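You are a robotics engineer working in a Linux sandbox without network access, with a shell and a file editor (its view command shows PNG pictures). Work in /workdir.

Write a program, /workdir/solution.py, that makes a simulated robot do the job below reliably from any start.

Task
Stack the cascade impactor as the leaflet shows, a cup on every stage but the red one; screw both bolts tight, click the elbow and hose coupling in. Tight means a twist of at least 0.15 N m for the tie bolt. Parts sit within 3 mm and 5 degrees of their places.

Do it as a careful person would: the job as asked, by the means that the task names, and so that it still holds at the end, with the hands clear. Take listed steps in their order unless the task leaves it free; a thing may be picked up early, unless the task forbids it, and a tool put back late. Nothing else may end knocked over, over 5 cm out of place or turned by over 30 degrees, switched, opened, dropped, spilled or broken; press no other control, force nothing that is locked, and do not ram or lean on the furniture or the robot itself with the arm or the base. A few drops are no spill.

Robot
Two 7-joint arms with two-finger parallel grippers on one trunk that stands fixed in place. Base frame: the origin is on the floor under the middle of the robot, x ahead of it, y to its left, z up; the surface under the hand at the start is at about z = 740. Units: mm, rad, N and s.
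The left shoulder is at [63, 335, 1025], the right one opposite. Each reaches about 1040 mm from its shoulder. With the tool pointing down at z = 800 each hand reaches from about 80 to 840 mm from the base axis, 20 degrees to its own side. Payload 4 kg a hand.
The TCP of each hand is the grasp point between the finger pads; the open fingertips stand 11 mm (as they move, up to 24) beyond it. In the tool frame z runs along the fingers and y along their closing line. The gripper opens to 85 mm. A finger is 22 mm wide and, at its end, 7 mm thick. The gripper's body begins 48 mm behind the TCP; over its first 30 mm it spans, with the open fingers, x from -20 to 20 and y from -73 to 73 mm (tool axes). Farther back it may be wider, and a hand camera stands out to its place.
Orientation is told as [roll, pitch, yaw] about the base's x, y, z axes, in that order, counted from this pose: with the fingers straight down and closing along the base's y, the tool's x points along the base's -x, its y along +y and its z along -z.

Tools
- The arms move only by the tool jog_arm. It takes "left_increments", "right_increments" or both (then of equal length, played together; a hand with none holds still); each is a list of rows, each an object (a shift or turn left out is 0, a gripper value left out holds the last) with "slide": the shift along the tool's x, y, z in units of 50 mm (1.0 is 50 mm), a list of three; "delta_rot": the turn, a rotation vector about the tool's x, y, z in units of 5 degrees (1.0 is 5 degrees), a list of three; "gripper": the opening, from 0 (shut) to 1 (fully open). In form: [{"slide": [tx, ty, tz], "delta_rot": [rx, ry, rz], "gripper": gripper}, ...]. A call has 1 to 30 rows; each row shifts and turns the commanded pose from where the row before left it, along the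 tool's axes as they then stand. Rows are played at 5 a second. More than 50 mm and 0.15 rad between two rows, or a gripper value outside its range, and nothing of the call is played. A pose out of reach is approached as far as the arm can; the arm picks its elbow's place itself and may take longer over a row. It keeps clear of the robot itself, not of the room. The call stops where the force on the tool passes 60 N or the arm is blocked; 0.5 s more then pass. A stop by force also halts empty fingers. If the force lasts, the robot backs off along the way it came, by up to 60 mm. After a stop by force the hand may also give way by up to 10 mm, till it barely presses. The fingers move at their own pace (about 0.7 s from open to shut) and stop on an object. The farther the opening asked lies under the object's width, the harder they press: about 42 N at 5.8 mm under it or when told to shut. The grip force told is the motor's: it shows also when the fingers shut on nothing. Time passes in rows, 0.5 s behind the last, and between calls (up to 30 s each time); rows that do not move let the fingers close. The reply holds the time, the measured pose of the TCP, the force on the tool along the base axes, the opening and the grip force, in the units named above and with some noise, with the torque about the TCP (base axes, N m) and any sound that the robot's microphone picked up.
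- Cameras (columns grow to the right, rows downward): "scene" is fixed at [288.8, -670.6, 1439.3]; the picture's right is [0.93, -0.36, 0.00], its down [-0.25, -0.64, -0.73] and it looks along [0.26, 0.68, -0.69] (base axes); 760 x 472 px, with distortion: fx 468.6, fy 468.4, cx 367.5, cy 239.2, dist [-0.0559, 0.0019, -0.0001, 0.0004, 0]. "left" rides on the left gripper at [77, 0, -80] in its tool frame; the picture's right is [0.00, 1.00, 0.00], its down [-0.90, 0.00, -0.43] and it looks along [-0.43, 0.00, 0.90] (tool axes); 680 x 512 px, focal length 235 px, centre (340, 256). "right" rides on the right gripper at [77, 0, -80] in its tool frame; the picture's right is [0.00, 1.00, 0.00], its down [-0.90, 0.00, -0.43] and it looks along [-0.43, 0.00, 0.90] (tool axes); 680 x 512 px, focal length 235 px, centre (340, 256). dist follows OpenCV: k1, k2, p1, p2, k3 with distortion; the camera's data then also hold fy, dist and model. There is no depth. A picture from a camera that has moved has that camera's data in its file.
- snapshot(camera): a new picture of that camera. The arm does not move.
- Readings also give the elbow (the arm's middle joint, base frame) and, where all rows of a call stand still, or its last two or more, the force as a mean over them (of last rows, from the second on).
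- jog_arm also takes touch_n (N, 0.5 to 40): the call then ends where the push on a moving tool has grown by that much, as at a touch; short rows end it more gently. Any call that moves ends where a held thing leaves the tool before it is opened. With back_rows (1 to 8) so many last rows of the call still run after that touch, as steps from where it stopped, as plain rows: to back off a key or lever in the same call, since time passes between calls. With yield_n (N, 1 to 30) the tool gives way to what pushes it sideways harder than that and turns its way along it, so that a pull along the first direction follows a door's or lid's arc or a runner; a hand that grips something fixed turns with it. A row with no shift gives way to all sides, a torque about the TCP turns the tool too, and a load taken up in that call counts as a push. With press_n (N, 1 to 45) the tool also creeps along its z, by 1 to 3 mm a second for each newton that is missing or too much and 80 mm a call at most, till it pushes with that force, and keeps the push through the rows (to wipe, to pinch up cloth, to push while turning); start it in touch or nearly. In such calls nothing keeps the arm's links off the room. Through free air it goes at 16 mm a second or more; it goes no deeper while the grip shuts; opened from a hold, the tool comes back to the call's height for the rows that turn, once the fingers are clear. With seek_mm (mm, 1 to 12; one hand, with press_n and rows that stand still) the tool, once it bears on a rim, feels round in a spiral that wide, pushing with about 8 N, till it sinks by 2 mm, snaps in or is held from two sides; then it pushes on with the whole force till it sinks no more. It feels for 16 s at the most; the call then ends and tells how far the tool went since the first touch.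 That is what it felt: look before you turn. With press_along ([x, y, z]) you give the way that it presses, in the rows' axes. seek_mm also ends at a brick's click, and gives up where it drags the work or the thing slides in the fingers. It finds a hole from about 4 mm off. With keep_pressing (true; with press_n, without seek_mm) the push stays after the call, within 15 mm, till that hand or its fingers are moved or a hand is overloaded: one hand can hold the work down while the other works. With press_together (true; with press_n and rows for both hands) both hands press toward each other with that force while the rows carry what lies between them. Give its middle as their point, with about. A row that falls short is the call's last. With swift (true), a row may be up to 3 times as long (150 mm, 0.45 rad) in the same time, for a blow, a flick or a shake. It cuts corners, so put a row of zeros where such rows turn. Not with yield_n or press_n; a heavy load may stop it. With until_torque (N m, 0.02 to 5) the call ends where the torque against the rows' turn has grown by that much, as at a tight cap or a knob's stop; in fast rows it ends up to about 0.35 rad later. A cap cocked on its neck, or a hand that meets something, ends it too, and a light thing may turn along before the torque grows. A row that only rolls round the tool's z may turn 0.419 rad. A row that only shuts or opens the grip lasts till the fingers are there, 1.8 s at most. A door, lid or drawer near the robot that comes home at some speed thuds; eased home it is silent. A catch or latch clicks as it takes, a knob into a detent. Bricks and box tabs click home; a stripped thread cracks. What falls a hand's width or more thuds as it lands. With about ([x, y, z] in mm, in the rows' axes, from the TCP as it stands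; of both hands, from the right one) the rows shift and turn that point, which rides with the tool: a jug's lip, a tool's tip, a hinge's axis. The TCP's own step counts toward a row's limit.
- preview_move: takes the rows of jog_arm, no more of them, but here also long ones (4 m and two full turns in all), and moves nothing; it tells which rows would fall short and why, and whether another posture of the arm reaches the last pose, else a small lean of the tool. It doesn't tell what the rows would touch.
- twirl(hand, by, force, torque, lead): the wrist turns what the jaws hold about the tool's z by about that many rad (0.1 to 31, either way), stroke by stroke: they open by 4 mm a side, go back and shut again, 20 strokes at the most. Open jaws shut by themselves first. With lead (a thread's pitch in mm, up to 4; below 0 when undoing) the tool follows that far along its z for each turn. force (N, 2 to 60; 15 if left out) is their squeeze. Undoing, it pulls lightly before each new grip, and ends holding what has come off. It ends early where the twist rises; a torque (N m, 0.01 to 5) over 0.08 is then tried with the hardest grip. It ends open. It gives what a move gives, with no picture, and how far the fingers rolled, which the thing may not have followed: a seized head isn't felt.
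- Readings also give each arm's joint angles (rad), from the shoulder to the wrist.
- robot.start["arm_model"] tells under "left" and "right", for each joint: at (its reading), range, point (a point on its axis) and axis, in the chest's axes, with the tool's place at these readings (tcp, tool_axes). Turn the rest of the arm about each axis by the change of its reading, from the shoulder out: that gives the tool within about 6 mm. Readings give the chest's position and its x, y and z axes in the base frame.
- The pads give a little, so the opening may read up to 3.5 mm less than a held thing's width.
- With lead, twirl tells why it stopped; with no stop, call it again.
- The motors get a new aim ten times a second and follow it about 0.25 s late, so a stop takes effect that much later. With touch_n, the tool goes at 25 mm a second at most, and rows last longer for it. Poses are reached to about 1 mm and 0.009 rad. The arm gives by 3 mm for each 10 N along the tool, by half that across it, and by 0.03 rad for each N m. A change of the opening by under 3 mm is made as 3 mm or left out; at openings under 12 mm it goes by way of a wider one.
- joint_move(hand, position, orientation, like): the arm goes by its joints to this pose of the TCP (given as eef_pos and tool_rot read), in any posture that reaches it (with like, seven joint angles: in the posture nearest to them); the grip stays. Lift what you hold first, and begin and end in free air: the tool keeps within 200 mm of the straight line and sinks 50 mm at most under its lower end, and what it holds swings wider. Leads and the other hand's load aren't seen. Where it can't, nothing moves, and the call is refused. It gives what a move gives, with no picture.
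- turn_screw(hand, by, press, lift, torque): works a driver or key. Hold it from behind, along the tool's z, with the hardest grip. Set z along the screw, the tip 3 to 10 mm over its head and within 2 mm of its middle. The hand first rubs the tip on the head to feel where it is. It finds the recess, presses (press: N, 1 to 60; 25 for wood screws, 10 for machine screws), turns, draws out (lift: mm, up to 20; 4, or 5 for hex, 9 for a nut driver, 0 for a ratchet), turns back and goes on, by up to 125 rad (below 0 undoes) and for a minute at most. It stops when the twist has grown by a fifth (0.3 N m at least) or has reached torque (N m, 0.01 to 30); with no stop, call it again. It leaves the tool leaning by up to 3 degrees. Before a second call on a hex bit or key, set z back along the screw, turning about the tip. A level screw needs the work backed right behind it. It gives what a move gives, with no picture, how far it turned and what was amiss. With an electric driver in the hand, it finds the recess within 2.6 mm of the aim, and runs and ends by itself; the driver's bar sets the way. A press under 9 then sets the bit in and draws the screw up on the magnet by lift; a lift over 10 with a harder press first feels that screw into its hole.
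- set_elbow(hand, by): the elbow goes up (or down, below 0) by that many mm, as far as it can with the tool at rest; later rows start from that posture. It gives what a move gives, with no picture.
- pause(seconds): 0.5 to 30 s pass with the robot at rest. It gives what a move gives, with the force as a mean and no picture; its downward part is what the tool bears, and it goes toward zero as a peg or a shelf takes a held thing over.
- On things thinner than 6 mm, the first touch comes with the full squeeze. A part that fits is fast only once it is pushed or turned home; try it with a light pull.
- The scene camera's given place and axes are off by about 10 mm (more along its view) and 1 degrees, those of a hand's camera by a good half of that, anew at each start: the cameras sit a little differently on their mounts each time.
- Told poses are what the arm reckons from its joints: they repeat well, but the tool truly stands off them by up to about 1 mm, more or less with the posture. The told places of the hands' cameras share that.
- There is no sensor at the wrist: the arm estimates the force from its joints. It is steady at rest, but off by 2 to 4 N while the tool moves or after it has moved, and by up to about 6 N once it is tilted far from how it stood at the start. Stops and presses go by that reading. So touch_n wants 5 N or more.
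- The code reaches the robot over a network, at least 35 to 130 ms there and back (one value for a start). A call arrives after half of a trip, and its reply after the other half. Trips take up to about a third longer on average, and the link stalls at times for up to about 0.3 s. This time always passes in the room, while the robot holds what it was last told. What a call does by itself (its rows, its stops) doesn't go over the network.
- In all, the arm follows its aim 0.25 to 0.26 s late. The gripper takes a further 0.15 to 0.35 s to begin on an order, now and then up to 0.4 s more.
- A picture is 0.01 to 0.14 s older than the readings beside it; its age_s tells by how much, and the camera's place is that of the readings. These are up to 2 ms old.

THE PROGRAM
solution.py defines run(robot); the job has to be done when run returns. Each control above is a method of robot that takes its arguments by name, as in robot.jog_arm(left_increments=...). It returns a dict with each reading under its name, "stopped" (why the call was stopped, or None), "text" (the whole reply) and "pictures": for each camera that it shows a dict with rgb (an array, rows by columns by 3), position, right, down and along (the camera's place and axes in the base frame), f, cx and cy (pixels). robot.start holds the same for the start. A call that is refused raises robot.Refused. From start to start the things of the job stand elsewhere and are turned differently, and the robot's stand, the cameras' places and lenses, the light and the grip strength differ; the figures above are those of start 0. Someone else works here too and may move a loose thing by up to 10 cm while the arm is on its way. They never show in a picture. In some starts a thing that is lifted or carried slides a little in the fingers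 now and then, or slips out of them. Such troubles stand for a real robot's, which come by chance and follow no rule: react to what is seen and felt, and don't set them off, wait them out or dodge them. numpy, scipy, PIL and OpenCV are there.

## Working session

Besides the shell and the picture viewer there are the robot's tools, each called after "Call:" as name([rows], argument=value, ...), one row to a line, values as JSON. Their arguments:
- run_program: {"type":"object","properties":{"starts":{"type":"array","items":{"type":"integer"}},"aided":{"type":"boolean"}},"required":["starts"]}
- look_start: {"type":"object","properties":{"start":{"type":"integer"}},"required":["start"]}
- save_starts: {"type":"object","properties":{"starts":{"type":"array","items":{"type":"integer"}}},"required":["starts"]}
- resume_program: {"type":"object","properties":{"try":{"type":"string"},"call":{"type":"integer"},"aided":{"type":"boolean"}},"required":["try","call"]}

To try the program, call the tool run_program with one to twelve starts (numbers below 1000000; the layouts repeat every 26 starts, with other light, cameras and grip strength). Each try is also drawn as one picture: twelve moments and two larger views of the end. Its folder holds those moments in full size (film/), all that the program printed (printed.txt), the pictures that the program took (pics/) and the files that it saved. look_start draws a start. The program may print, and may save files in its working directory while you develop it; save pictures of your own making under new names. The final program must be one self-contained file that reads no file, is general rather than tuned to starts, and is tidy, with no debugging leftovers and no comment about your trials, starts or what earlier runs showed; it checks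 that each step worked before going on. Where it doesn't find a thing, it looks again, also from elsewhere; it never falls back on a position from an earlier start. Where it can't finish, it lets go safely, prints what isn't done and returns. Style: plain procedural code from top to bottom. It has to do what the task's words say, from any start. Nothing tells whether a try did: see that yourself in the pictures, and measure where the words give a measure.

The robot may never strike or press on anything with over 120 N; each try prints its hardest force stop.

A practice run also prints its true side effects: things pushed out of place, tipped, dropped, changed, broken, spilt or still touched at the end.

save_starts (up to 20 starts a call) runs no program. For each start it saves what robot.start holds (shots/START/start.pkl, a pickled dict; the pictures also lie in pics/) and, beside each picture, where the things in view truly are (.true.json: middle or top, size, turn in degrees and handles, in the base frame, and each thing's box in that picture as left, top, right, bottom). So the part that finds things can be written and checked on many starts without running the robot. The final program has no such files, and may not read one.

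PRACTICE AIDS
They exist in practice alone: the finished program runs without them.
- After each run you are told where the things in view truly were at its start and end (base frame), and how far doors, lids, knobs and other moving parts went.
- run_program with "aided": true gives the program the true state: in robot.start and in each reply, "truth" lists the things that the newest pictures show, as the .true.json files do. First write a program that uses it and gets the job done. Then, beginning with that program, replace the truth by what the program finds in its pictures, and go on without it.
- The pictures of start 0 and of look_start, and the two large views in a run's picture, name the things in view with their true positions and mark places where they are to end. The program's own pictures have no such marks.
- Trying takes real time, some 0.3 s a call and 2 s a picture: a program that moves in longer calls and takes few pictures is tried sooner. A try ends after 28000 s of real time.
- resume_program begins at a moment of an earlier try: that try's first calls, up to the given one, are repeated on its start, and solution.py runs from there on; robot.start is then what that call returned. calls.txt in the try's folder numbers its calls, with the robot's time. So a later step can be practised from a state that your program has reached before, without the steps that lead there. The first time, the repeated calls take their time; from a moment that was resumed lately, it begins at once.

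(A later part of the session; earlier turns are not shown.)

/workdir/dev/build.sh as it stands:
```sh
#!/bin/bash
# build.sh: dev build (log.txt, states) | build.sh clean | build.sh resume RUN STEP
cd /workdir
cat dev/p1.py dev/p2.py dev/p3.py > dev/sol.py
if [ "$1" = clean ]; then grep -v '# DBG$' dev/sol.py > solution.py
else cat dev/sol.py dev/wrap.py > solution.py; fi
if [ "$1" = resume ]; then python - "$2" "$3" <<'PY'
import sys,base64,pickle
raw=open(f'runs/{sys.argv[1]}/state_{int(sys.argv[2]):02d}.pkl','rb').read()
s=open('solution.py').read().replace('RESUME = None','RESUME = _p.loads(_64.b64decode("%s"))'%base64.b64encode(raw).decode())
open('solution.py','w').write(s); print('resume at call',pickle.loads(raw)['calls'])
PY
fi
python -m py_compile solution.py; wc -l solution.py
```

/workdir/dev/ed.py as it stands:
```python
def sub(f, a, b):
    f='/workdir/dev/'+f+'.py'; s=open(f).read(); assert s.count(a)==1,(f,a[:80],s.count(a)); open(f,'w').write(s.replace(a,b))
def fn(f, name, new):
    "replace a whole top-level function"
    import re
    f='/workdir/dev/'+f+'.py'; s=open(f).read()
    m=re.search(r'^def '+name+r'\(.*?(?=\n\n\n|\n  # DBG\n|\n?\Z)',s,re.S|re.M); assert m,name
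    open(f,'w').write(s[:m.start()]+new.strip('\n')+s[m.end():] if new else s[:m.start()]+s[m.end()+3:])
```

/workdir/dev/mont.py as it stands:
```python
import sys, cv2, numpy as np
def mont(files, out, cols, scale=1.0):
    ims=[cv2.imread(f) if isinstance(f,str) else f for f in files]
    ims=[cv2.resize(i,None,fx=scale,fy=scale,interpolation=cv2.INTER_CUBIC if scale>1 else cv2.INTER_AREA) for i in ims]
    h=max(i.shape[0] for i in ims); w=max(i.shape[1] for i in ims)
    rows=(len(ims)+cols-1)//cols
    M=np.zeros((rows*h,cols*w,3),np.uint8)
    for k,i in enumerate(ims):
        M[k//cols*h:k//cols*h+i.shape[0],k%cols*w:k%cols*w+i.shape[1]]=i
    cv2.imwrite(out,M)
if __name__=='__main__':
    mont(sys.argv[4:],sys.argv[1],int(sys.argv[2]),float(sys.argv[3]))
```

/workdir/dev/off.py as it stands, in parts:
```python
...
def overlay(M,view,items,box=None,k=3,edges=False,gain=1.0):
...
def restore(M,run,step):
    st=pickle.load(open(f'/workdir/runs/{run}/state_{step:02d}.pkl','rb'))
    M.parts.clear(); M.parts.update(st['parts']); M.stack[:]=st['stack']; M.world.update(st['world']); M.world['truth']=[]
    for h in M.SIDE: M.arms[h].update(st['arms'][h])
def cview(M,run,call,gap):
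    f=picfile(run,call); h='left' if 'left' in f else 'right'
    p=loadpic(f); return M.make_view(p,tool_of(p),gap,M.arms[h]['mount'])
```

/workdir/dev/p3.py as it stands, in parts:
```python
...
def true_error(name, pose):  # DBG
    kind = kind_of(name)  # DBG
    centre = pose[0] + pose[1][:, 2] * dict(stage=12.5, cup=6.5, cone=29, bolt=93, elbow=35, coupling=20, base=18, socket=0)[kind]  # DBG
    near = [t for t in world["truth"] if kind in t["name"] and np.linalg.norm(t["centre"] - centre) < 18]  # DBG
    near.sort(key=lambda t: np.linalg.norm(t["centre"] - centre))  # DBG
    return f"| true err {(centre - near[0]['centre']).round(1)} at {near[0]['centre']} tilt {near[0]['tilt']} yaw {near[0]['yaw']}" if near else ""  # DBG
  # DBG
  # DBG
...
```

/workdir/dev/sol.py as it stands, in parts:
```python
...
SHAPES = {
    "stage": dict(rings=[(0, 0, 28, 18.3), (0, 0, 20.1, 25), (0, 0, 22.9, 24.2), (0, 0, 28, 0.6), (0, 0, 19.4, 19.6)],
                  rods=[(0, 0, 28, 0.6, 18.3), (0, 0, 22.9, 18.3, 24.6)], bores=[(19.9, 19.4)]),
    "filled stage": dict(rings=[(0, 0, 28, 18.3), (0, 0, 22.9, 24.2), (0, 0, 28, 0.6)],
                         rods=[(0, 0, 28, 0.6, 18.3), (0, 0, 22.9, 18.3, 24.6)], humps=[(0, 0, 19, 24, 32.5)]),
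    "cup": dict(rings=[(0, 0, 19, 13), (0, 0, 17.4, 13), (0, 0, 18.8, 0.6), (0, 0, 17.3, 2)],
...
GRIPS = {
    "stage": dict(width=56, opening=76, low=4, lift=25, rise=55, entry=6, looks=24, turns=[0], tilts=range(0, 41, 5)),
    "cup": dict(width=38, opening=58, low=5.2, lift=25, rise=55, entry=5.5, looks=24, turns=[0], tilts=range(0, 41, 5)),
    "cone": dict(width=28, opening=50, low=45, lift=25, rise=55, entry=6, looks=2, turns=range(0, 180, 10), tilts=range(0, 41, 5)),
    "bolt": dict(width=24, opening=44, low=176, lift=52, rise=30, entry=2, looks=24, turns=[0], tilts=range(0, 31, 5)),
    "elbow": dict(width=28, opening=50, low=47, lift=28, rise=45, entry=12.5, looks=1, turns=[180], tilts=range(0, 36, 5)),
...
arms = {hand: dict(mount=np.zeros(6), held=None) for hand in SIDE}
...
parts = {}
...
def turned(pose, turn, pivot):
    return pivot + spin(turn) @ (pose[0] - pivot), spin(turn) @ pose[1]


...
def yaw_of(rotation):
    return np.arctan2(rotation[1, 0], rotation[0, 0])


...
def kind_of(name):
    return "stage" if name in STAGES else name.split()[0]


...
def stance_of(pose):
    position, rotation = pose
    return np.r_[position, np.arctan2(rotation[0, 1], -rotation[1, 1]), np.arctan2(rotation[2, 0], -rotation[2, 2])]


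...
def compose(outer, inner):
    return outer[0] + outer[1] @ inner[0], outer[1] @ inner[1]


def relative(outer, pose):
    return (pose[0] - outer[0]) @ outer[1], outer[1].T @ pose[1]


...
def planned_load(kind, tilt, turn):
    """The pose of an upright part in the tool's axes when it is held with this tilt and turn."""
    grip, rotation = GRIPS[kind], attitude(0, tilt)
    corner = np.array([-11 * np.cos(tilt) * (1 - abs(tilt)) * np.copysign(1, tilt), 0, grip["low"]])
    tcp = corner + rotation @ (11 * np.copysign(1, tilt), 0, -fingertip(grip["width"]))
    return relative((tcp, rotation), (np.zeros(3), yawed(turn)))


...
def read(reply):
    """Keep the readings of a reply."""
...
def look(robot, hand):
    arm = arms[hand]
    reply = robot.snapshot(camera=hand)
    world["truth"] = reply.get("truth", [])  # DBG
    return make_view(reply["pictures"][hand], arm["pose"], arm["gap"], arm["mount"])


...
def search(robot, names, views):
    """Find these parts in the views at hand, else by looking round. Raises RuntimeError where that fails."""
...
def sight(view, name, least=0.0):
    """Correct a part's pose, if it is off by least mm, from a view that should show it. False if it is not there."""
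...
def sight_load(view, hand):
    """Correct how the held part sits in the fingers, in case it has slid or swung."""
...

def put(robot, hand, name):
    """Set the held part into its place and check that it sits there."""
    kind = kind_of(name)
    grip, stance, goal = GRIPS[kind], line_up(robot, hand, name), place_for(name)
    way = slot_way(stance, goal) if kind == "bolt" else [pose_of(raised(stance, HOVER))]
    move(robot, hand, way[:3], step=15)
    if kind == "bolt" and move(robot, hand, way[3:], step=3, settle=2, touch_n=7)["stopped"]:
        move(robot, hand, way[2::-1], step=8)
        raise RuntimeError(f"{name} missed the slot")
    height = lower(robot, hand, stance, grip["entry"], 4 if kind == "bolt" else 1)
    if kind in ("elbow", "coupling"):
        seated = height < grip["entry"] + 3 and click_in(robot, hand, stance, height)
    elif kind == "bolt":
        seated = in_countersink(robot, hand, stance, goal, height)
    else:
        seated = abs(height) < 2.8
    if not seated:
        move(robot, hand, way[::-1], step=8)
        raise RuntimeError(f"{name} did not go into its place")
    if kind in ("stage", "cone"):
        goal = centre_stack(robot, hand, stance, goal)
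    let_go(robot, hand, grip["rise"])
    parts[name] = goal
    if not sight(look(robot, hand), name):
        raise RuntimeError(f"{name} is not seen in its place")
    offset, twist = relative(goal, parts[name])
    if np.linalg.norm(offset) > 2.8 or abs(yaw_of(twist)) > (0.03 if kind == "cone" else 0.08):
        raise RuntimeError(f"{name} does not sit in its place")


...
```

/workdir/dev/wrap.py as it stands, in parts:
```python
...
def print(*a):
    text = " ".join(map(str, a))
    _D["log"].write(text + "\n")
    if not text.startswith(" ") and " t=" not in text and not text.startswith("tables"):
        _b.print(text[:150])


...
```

```bash
cd /workdir && for s in 4 12 2; do echo "--- $s"; sed -n '/== step 20/,$p' runs/020_start$s/log.txt | grep -v "^      err\|load slid r\|pic " | sed 's/the commanded pose.*//; s/jog_arm stopped in row//; s/true err//; s/the force on the tool changed by as much as was asked/touch/' | tr -s ' ' | cut -c1-150 | head -$([ $s = 2 ] && echo 40 || echo 14); done
```

```text
--- 4
 == step 20 coupling call 26 real 107 cpu 29
coupling t=45.3 right cost 22.6 at [ 708. -353. 816.] [-90. -20.]
 sight coupling r=0.51 moved [ 0.3 -0.8 0. ] yaw -0.0 
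 end [ 0.3 -0.4 0.7] [-0.3 -1.1 0.7]
 gap 16.4 q [-0.07 1.08 0.36 0.89 -0.67 1.35 -1.1 ]
 put cost 12.1 at [ 661. -139. 799.] [-120. -20.]
 load steady* r=0.37 n=77 [ 0. -0.4 -0.2] [0. 0. 0.] 
 sight socket r=0.63 moved [-0.5 -1.7 0. ] yaw -0.0 
 [37] 8 (right hand): touch; 
 end [ 0. -0.5 6.6] [-0.7 0.3 3.3]
 [38] 15 (right hand): it sank and bears again, or is held from two sides; 
 press [-2.7 -3. -1.1] [-0.3 -0.6 2.8]
 [39] jog_arm ['heard: snap']
 press more [-1.4 -1.2 -8.9] [-11.2 -4. 34.7]
--- 12
 == step 20 coupling call 26 real 108 cpu 29
coupling t=43.9 right cost 21.2 at [ 720. -345. 815.] [-95. -20.]
 sight coupling r=0.52 moved [-0.4 2.3 0. ] yaw -0.0 
 end [-0.1 -0.3 0.8] [-0.5 0.9 -2. ]
 gap 16.4 q [-0.06 1.08 0.33 0.9 -0.66 1.31 -1.21]
 put cost 10.5 at [ 612. -139. 798.] [-105. -20.]
 load steady* r=0.39 n=71 [ 0. -0.2 1.1] [0. 0. 0.] 
 sight socket r=0.62 moved [-0.2 1.3 0. ] yaw 0.0 
 [37] 6 (right hand): touch; 
 end [0.2 0.1 8.5] [ 1.3 -1.4 -0.5]
 [38] 15 (right hand): it sank and bears again, or is held from two sides; 
 press [-0. -0.1 1.2] [ 1.5 -0.8 -0.6]
 pull 0.1 [ 2.4 -0.7 -9.5]
 sight coupling r=0.48 moved [0.1 2.1 0. ] yaw 0.0 
--- 2
 == step 20 coupling call 26 real 103 cpu 29
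coupling t=44.8 right cost 22.6 at [ 714. -268. 816.] [-109. -20.]
 sight coupling r=0.50 moved [ 1.1 -0.3 0. ] yaw -0.0 
 end [ 0.2 0.4 -0. ] [-0.7 0.2 -0.5]
 gap 16.5 q [ 0.1 0.99 0.36 1.13 -0.74 1.09 -1.46]
 put cost 11.5 at [612. -38. 798.] [-105. -20.]
 load steady* r=0.20 n=70 [ 0. -0. 0.8] [0. 0. 0.] 
 sight socket r=0.57 moved [ 0.9 -1.4 0. ] yaw 0.0 
 [37] 7 (right hand): touch; 
 end [0. 0.3 7.1] [0.4 0. 1. ]
 [38] 15 (right hand): it sank and bears again, or is held from two sides; 
 press [-0.1 2.2 -0.3] [-1.6 0.9 -0.5]
 pull 0.7 [-0.5 1.5 -9.8]
 sight coupling r=0.25 moved [1.8 4.9 0. ] yaw 0.0 
coupling is not seen in its place; trying again
coupling t=114.3 left cost 14.7 at [610. -39. 798.] [-135. -25.]
 sight coupling r=0.40 moved [1.2 6.2 0. ] yaw 0.0 
 end [-0.2 0.3 -0.7] [ 1.3 -1.7 1.6]
 gap 16.8 q [ 0.59 1.13 -0.49 0.98 0.93 1.28 1.16]
 [54] jog_arm ['heard: pop']
 put cost 8.8 at [612. -40. 798.] [-120. -25.]
 load steady* r=0.31 n=74 [-0. 0.2 0.4] [0. 0. 0.] 
 sight socket r=0.63 moved [-5.4 2.2 0. ] yaw 0.0 
 [59] 7 (left hand): touch; 
 end [-0.2 0.2 7.5] [ 2. -2.7 1.8]
 press [-2.3 10.2 5.4] [-5.1 -3.2 10.8]
 pull 4.2 [ 0.9 -1.5 -1.2]
coupling did not go into its place; trying again
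 put cost 7.8 at [607. -37. 798.] [-120. -25.]
 load steady r=0.27 n=72 [0. 0.2 1.2] [0. 0. 0.] 
 load slid* r=0.48 n=73 [-5.6 0.1 4. ] [-0. 9.2 0. ] 
 sight socket r=0.65 moved [-0.2 -0.2 0. ] yaw 0.0 
 put cost 13.2 at [607. -38. 793.] [-120. -34.]
 load steady* r=0.44 n=74 [-0. -0.1 0. ] [0. 0. 0.] 
 sight socket r=0.61 moved [-0.1 0. 0. ] yaw 0.0 
 [71] 6 (left hand): touch; 
 end [-0.1 -0.5 9.3] [ 0.3 -2.2 1.8]
 [72] 15 (left hand): it sank and bears again, or is held from two sides; 
 press [1.2 2.7 0.3] [ 2. -1.7 1.5]
 pull 1.3 [ 2.5 -2.8 -7.6]
```

```bash
cd /workdir && sed -n '/== step 20/,$p' runs/020_start2/log.txt | grep "^coupling\|sight\|heard\|press\|pull" | sed 's/the commanded pose.*\[/[/; s/jog_arm stopped in row//; s/true err//' | tr -s ' ' | cut -c1-130 | tail -22; ls runs/020_start2/film; cat > dev/t5.py <<'EOF'
from off import *
import sol as M
run='020_start2'; restore(M,run,20)
t=open(f'/workdir/runs/{run}/log.txt').read().split('== step 20')[1]
c=[int(m) for m in re.findall(r'\[(\d+)\] pic',t)]; print(c)
ims=[]
for k in (1,2,3,4):
    v=cview(M,run,c[k],(16.5,27.5,36,16.5)[k-1])
    ims.append(overlay(M,v,[(M.SHAPES['base'],M.parts['base'])],box=(190,90,490,390),k=1.6))
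mont(ims,'/workdir/view/a.png',4)
EOF
cd dev; python t5.py
```

```text
 press [-2.3 10.2 5.4] [-5.1 -3.2 10.8]
 pull 4.2 [ 0.9 -1.5 -1.2]
coupling did not go into its place; trying again
 sight socket r=0.65 moved [-0.2 -0.2 0. ] yaw 0.0 
 sight socket r=0.61 moved [-0.1 0. 0. ] yaw 0.0 
 [72] 15 (left hand): it sank and bears again, or is held from two sides; ['heard: snap']
 press [1.2 2.7 0.3] [ 2. -1.7 1.5]
 pull 1.3 [ 2.5 -2.8 -7.6]
 sight coupling r=0.50 moved [2.3 4.3 0. ] yaw 0.0 
coupling does not sit in its place; trying again
coupling t=197.3 left cost 14.2 at [607. -32. 798.] [-135. -25.]
 sight coupling r=0.49 moved [ 0.7 -0.7 0. ] yaw 0.0 
 [86] jog_arm ['heard: pop']
 sight socket r=0.65 moved [-1.4 0.8 0. ] yaw 0.0 
 press [-2.6 -9.2 7.1] [ 0. -2.5 8.4]
 pull 3.5 [ 0. -3.2 0. ]
coupling did not go into its place; trying again
 sight socket r=0.65 moved [ 0.1 -0.1 0. ] yaw 0.0 
 [102] 15 (left hand): it sank and bears again, or is held from two sides; ['heard: snap']
 press [ 0.9 1.5 -0.9] [ 1. -2.2 2.7]
 pull 1.6 [ 0.8 -4.1 -7.3]
 sight coupling r=0.58 moved [-0.3 0.6 0. ] yaw 0.0 
00_0s.png
01_12s.png
02_29s.png
03_39s.png
04_80s.png
05_95s.png
06_114s.png
07_129s.png
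08_169s.png
09_194s.png
10_235s.png
11_262s.png
[28, 34, 44, 50, 56, 66, 68, 78, 82, 88, 98, 108]
```

View /workdir/view/a.png

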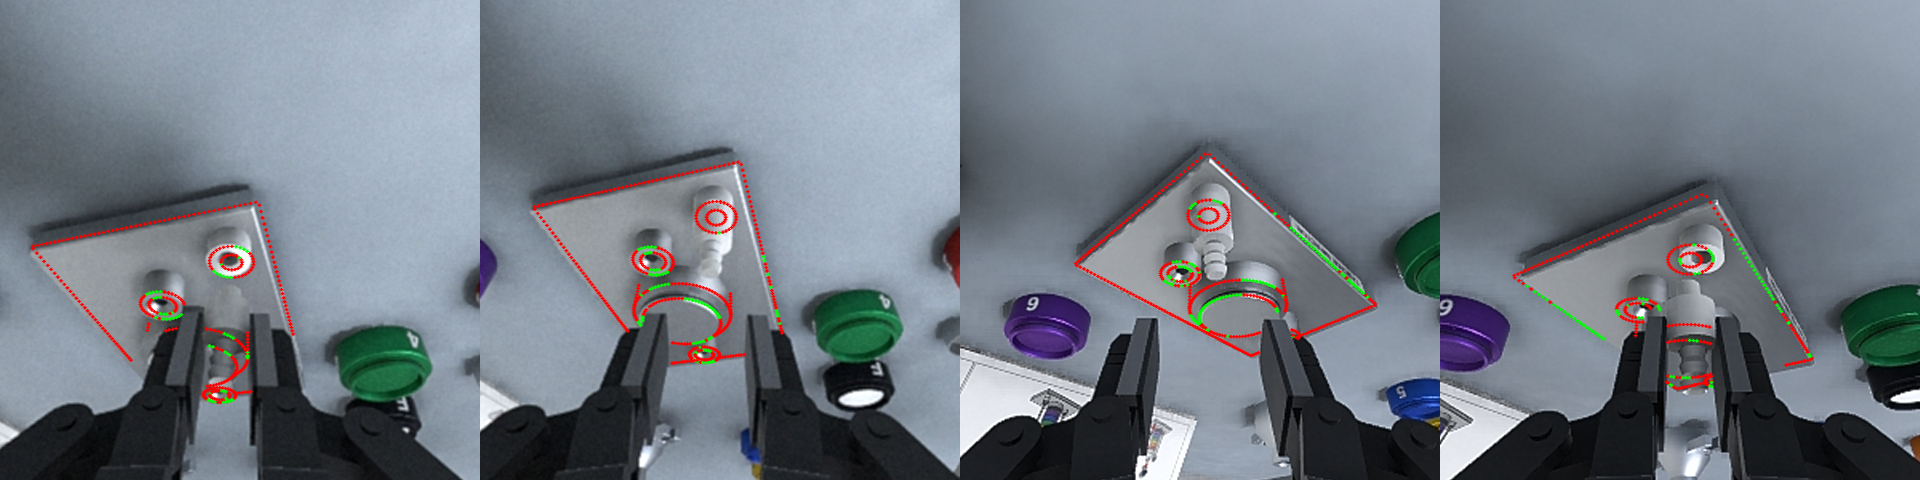

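```bash
cd /workdir/dev && python - <<'EOF'
from ed import *
sub('p3','''    parts[name] = goal
    if not sight(look(robot, hand), name):
        raise RuntimeError(f"{name} is not seen in its place")
    offset, twist = relative(goal, parts[name])
    if np.linalg.norm(offset) > 2.8 or abs(yaw_of(twist)) > (0.03 if kind == "cone" else 0.08):
        raise RuntimeError(f"{name} does not sit in its place")
''','''    parts[name] = goal
    if kind not in PUSH_FITS:
        check_place(robot, hand, name)
''')
sub('p3','''    if kind in ("elbow", "coupling"):
''','''    if kind in PUSH_FITS:
''')
sub('p3','''def put(robot, hand, name):''','''def check_place(robot, hand, name):
    """Raises RuntimeError unless the part is seen where it was let go."""
    goal = parts[name]
    if not sight(look(robot, hand), name):
        raise RuntimeError(f"{name} is not seen in its place")
    offset, twist = relative(goal, parts[name])
    if np.linalg.norm(offset) > 2.8 or abs(yaw_of(twist)) > 0.05:
        raise RuntimeError(f"{name} does not sit in its place")


def put(robot, hand, name):''')
sub('p1','''HUES =''','''PUSH_FITS = ["elbow", "coupling"]
HUES =''')
EOF
./build.sh; cat > t8.py <<'EOF'
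from off import *
import sol as M
def cases(kinds,runs):
    for run in runs:
        log=open(f'/workdir/runs/{run}/log.txt').read()
        for seg in log.split('== step ')[1:]:
            k=int(seg.split()[0]); name=seg.split('\n')[0].split(' call')[0].split(' ',1)[1]; kind=M.kind_of(name)
            m=re.search(r'\[(\d+)\] pic (\w+) gap \n    load steady\*',seg)
            if kind not in kinds or not m or 'slid*' in seg: continue
            restore(M,run,k); h=m[2]; v=cview(M,run,int(m[1]),M.GRIPS[kind]['width']-(1.2 if kind=='stage' else 0))
            tilt=M.stance_of(v['tool'])[4]; load=M.planned_load(kind,tilt,np.pi)
            if kind=='cone': load=M.relative(v['tool'],(M.compose(v['tool'],load)[0],np.eye(3)))
            yield run,name,kind,h,v,load,tilt
if __name__=='__main__':
    M.print=lambda *a:None
    kinds=sys.argv[1].split(','); n=0
    for run,name,kind,h,v,load,tilt in cases(kinds,[f'019_start{s}' for s in sys.argv[2:]]):
        n+=1
        if kind in('stage','cup') and n%5: continue
        a=M.arms[h]; a.update(pose=v['tool'],held=name,load=load); M.sight_load(v,h); ref=M.compose(v['tool'],a['load']); out=[]
        for sw,dz in ((0,0),(0,3),(1.5,0),(-1.5,2),(3,3),(-3,0),(6,2),(-6,5)):
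            p=M.turned(ref,np.radians(sw)*v['tool'][1][:,1],ref[0]+(M.GRIPS[kind]['low']+5)*M.UP); p=(p[0]+dz*M.UP,p[1])
            a['load']=M.relative(v['tool'],p); M.sight_load(v,h); e=M.compose(v['tool'],a['load'])
            out.append(f"{np.linalg.norm((e[0]-ref[0])[:2]):.1f}/{(e[0]-ref[0])[2]:+.1f}/{np.degrees(np.arccos(min(e[1][2,2],1))):.0f}")
        print(run[9:],name,round(np.degrees(tilt)),' '.join(out),flush=True)
EOF
(python t8.py bolt 2 3 4 12 > /tmp/a.txt 2>&1 & python t8.py bolt 13 19 22 > /tmp/b.txt 2>&1; wait); cat /tmp/a.txt /tmp/b.txt
```

```text
1340 solution.py
2 bolt 1 15 0.1/-0.0/0 1.5/-2.0/0 4.6/+0.0/2 3.8/+2.0/2 1.5/-2.0/0 1.4/-1.6/0 1.4/-1.5/0 1.4/-1.2/0
2 bolt 2 10 0.0/-0.0/0 2.3/-0.9/1 4.7/+0.1/2 3.6/+2.0/2 2.3/-0.9/1 9.3/+0.2/3 2.2/-0.6/1 2.3/-0.8/1
3 bolt 1 10 0.1/-0.0/0 1.3/-1.0/0 4.7/+0.0/2 1.3/-0.8/0 1.3/-1.0/0 9.3/+0.2/3 1.3/-0.9/0 1.3/-1.0/0
3 bolt 2 10 0.1/-0.0/0 0.4/+3.0/0 4.7/+0.0/2 0.3/-0.5/0 0.4/-0.7/0 0.3/-0.6/0 0.3/-0.5/0 0.4/-0.7/0
4 bolt 1 15 0.1/-0.0/0 1.6/-3.8/0 1.5/-3.5/0 1.5/-3.3/0 1.6/-3.8/0 9.2/+0.2/3 1.5/-3.3/0 1.6/-4.0/0
4 bolt 2 10 0.1/-0.0/0 1.6/-2.7/0 1.6/-2.2/0 1.7/-3.6/0 1.6/-2.7/0 1.6/-2.2/0 1.7/-3.6/0 1.6/-2.5/0
12 bolt 1 10 0.0/-0.0/0 0.6/+3.0/0 4.6/+0.0/2 3.9/+2.0/2 2.2/-1.2/0 9.3/+0.2/3 2.2/-1.2/0 2.2/-1.7/0
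12 bolt 2 10 0.1/-0.0/0 0.6/-1.0/0 4.6/+0.0/2 0.6/-0.9/0 0.6/-1.0/0 9.3/+0.2/3 0.6/-0.9/0 0.6/-0.9/0
13 bolt 1 20 0.1/-0.0/0 0.4/-1.3/0 4.7/+0.1/2 3.9/+2.1/2 0.4/-1.3/0 9.3/+0.2/3 0.4/-1.4/0 0.4/-1.5/0
13 bolt 2 10 0.1/-0.0/0 1.0/+3.0/0 4.7/+0.1/2 3.5/+2.0/2 0.8/-0.6/0 9.3/+0.2/3 0.8/-0.6/0 0.8/-0.6/0
19 bolt 1 10 0.1/-0.0/0 1.4/-1.0/0 4.7/+0.1/2 3.6/+2.0/2 1.4/-1.0/0 9.2/+0.2/3 1.3/-1.0/0 1.4/-1.0/0
19 bolt 2 10 0.1/-0.0/0 2.4/-1.6/0 4.7/+0.0/2 2.4/-1.6/0 2.4/-1.6/0 9.3/+0.2/3 2.4/-1.6/0 2.4/-1.6/0
22 bolt 1 15 0.2/-0.0/0 2.1/-3.3/0 4.7/+0.0/2 2.1/-2.8/0 2.1/-3.3/0 2.1/-2.5/0 2.2/-3.9/0 2.1/-3.6/0
22 bolt 2 10 0.2/-0.0/0 0.5/+3.0/0 4.6/+0.1/2 3.7/+2.1/2 10.1/-2.8/4 9.3/+0.2/3 10.2/-2.5/4 10.1/-2.7/4
```

```bash
cd /workdir/dev && (python t8.py stage,cup 2 3 4 12 > /tmp/a.txt 2>&1 & python t8.py cone,elbow 2 3 4 12 13 > /tmp/b.txt 2>&1; wait); cat /tmp/a.txt /tmp/b.txt
```

```text
2 blue 5 0.0/+0.0/0 0.2/+0.2/2 0.1/+0.0/2 0.2/+0.2/2 0.2/+0.2/2 0.5/-0.0/3 0.2/+0.2/2 0.2/+0.2/2
2 cup 2 10 0.1/+0.0/0 0.1/+0.1/1 0.1/+0.0/2 0.9/+1.9/2 0.2/-0.1/1 0.3/-0.0/3 0.2/-0.0/1 0.1/+0.1/1
3 cup 6 15 0.1/+0.0/0 0.2/-0.0/1 0.2/+0.1/2 0.2/-0.0/1 0.2/-0.0/1 0.4/-0.0/3 0.2/-0.0/1 0.2/+0.0/1
3 green 25 0.1/-0.1/0 0.4/-0.8/1 0.4/-0.0/2 0.4/-0.8/1 0.4/-0.8/1 1.2/-0.1/3 0.4/-0.8/1 0.4/-0.8/1
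3 cup 2 5 0.1/+0.0/0 0.1/-0.0/0 0.2/+0.1/2 0.1/-0.0/0 0.1/-0.1/0 0.1/-0.0/3 0.1/-0.0/0 0.1/-0.0/0
4 cup 6 10 0.1/-0.0/0 0.5/-0.7/1 0.1/+0.0/2 0.5/-0.7/1 0.5/-0.8/1 0.3/-0.0/3 0.5/-0.7/1 0.5/-0.8/1
4 yellow 20 0.0/-0.1/0 0.6/-1.9/2 0.6/-1.9/2 0.6/-1.9/2 0.6/-1.9/2 0.6/-1.9/2 0.6/-1.9/2 0.6/-1.9/2
12 black 10 0.1/-0.1/0 0.9/-1.1/2 0.2/+0.0/2 0.6/+2.0/2 0.9/-1.1/2 0.7/-0.0/3 0.9/-1.1/2 0.9/-1.1/2
12 cup 3 5 0.1/+0.0/0 0.1/+0.3/0 0.1/+0.1/2 0.1/+0.3/1 0.1/+0.3/1 0.1/-0.0/3 0.1/+0.3/1 0.1/+0.3/1
12 orange 5 0.1/+0.1/0 0.0/+0.3/2 0.1/+0.0/2 0.0/+0.3/2 0.0/+0.3/2 0.5/+0.0/3 0.0/+0.3/2 0.0/+0.3/2
2 cone 15 0.0/+0.0/0 1.0/+2.9/0 1.0/-0.0/1 0.0/+2.0/1 0.2/+0.0/0 0.2/+0.0/0 0.2/+0.1/0 0.2/-0.0/0
2 elbow 20 0.1/+0.0/0 0.6/-0.5/1 1.3/+0.0/2 0.6/-0.4/1 0.6/-0.4/1 0.6/-0.4/1 0.9/-1.8/3 0.6/-0.4/1
3 cone 20 0.1/-0.1/0 0.4/-1.5/0 0.4/-1.4/0 0.5/+2.0/1 0.4/-1.4/0 0.4/-1.4/0 0.4/-1.5/0 0.4/-1.5/0
3 elbow 15 0.2/-0.0/0 1.0/+0.1/1 1.5/+0.1/2 0.2/+2.0/2 0.9/+0.0/1 1.0/+0.1/1 1.0/+0.1/1 1.0/-0.8/3
4 cone 25 0.0/-0.0/0 0.0/-0.7/0 0.7/-0.0/1 0.0/-0.8/0 0.0/-0.7/0 0.0/-0.7/0 0.0/-0.8/0 0.0/-0.7/0
4 elbow 20 0.2/-0.0/0 0.2/-0.9/1 1.5/+0.0/2 0.3/+2.0/2 0.2/-0.8/1 0.2/-0.9/1 0.5/-2.4/2 0.2/-1.0/1
12 cone 20 0.1/-0.0/0 0.2/-0.6/0 0.7/-0.0/1 0.5/+2.0/1 0.2/-0.7/0 1.3/+0.1/3 0.2/-0.6/0 0.2/-0.6/0
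12 elbow 10 0.2/-0.0/0 1.5/+0.7/1 1.3/+0.1/2 1.5/+0.8/1 1.5/+0.8/1 1.5/+0.7/1 1.5/+0.8/1 1.5/+0.8/1
13 cone 10 0.1/-0.0/0 0.3/-0.6/0 0.3/-0.7/0 0.0/+2.0/1 0.3/-0.7/0 0.3/-0.7/0 0.3/-0.7/0 0.3/-0.8/0
```

```bash
cd /workdir && ls shots/0 shots/0/pics 2>/dev/null | tr '\n' ' '; python - <<'EOF'
import json,glob
f=glob.glob('/workdir/shots/*/pics/*scene*.true.json')[0]
d=json.load(open(f)); d=d if isinstance(d,list) else d.get('things',d)
print(set(k for t in d for k in t)); print(sorted(set(t['name'] for t in d)))
EOF
```

```text
shots/0: pics start.pkl  shots/0/pics: 000_left.json 000_left.png 000_left.true.json 000_right.json 000_right.png 000_right.true.json 000_scene.json 000_scene.png 000_scene.true.json {'name', 'centre', 'foot_top_z', 'tilt', 'size', 'box', 'yaw'}
['black filter stage', 'blue jet stage', 'collection cup', 'green jet stage', 'inlet cone', 'orange jet stage', 'purple jet stage', 'red jet stage', 'tie bolt', 'yellow jet stage']
```

View /workdir/runs/019_start13/film.png

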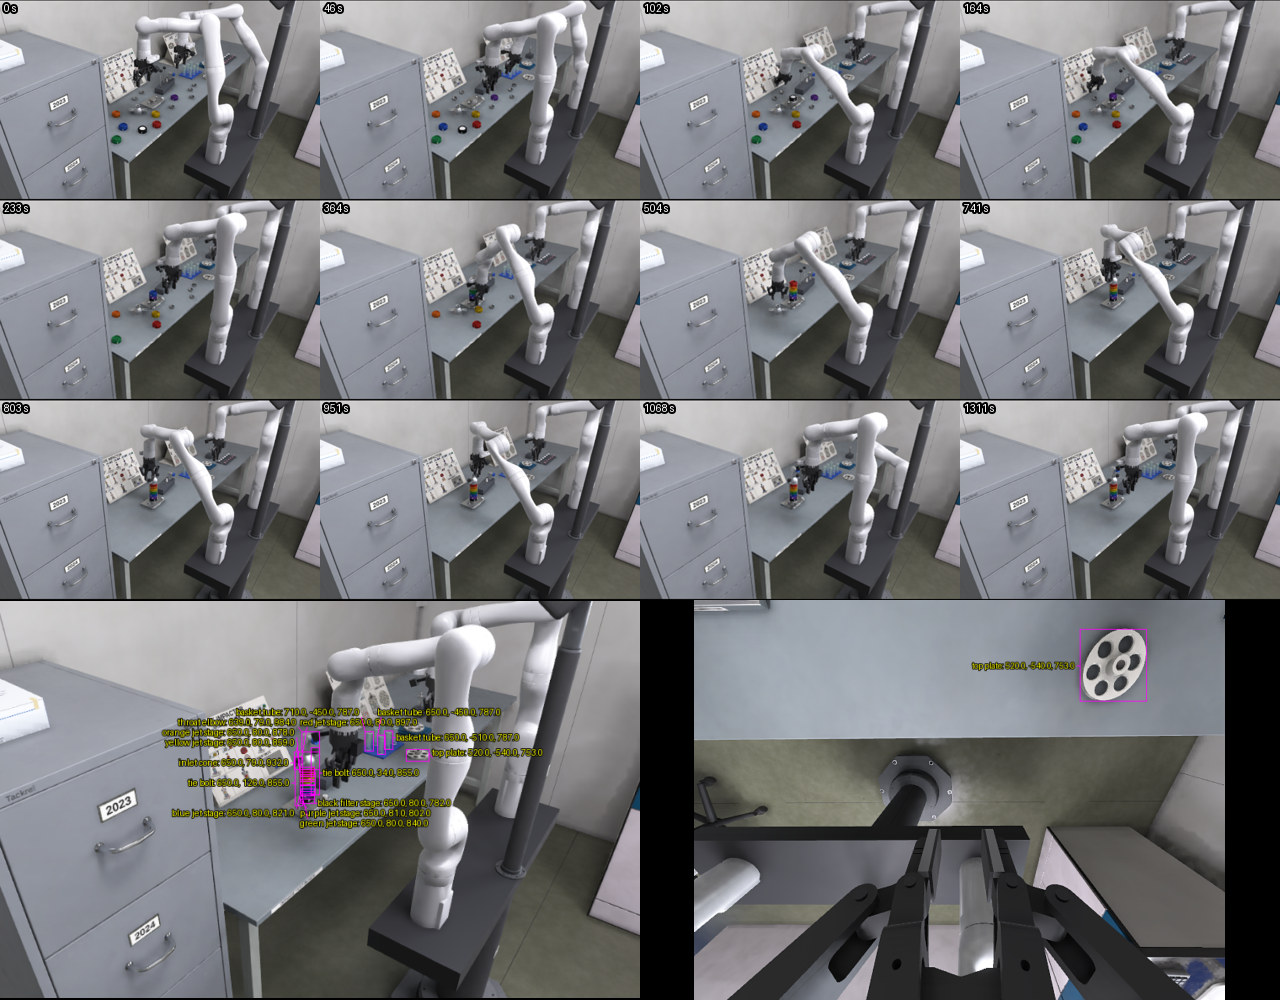

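```bash
cd /workdir; ls; ls dev runs; wc -l dev/p*.py; cat dev/build.sh
```

```text
__pycache__
dev
pics
runs
shots
solution.py
start0
view
dev:
Q.pkl
Q2.pkl
ba.py
build.sh
cal004l.npy
cal006r.npy
ed.py
edg.py
fing.py
fing2.py
geo.py
head.py
kin.py
lib.py
mont.py
off.py
p1.py
p2.py
p3.py
sol.py
survey.py
t1.py
t2.py
t3.py
t4.py
t5.py
t6.py
t7.py
t8.py
truecal.pkl
truth.pkl
wrap.py

runs:
002_start1
004_start0
005_start0
006_start0
007_start0
008_start0
009_start0
010_start0
011_start0
012_start0
013_start0
014_start0
015_start0
016_start0
016_start1
016_start10
016_start11
016_start2
016_start3
016_start4
016_start5
016_start6
016_start7
016_start8
016_start9
017_start0
018_start13
018_start19
018_start4
019_start1
019_start12
019_start13
019_start19
019_start2
019_start22
019_start3
019_start4
020_start12
020_start13
020_start2
020_start4
  522 dev/p1.py
  347 dev/p2.py
  398 dev/p3.py
 1267 total
#!/bin/bash
# build.sh: dev build (log.txt, states) | build.sh clean | build.sh resume RUN STEP
cd /workdir
cat dev/p1.py dev/p2.py dev/p3.py > dev/sol.py
if [ "$1" = clean ]; then grep -v '# DBG$' dev/sol.py > solution.py
else cat dev/sol.py dev/wrap.py > solution.py; fi
if [ "$1" = resume ]; then python - "$2" "$3" <<'PY'
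import sys,base64,pickle
raw=open(f'runs/{sys.argv[1]}/state_{int(sys.argv[2]):02d}.pkl','rb').read()
s=open('solution.py').read().replace('RESUME = None','RESUME = _p.loads(_64.b64decode("%s"))'%base64.b64encode(raw).decode())
open('solution.py','w').write(s); print('resume at call',pickle.loads(raw)['calls'])
PY
fi
python -m py_compile solution.py; wc -l solution.py
```

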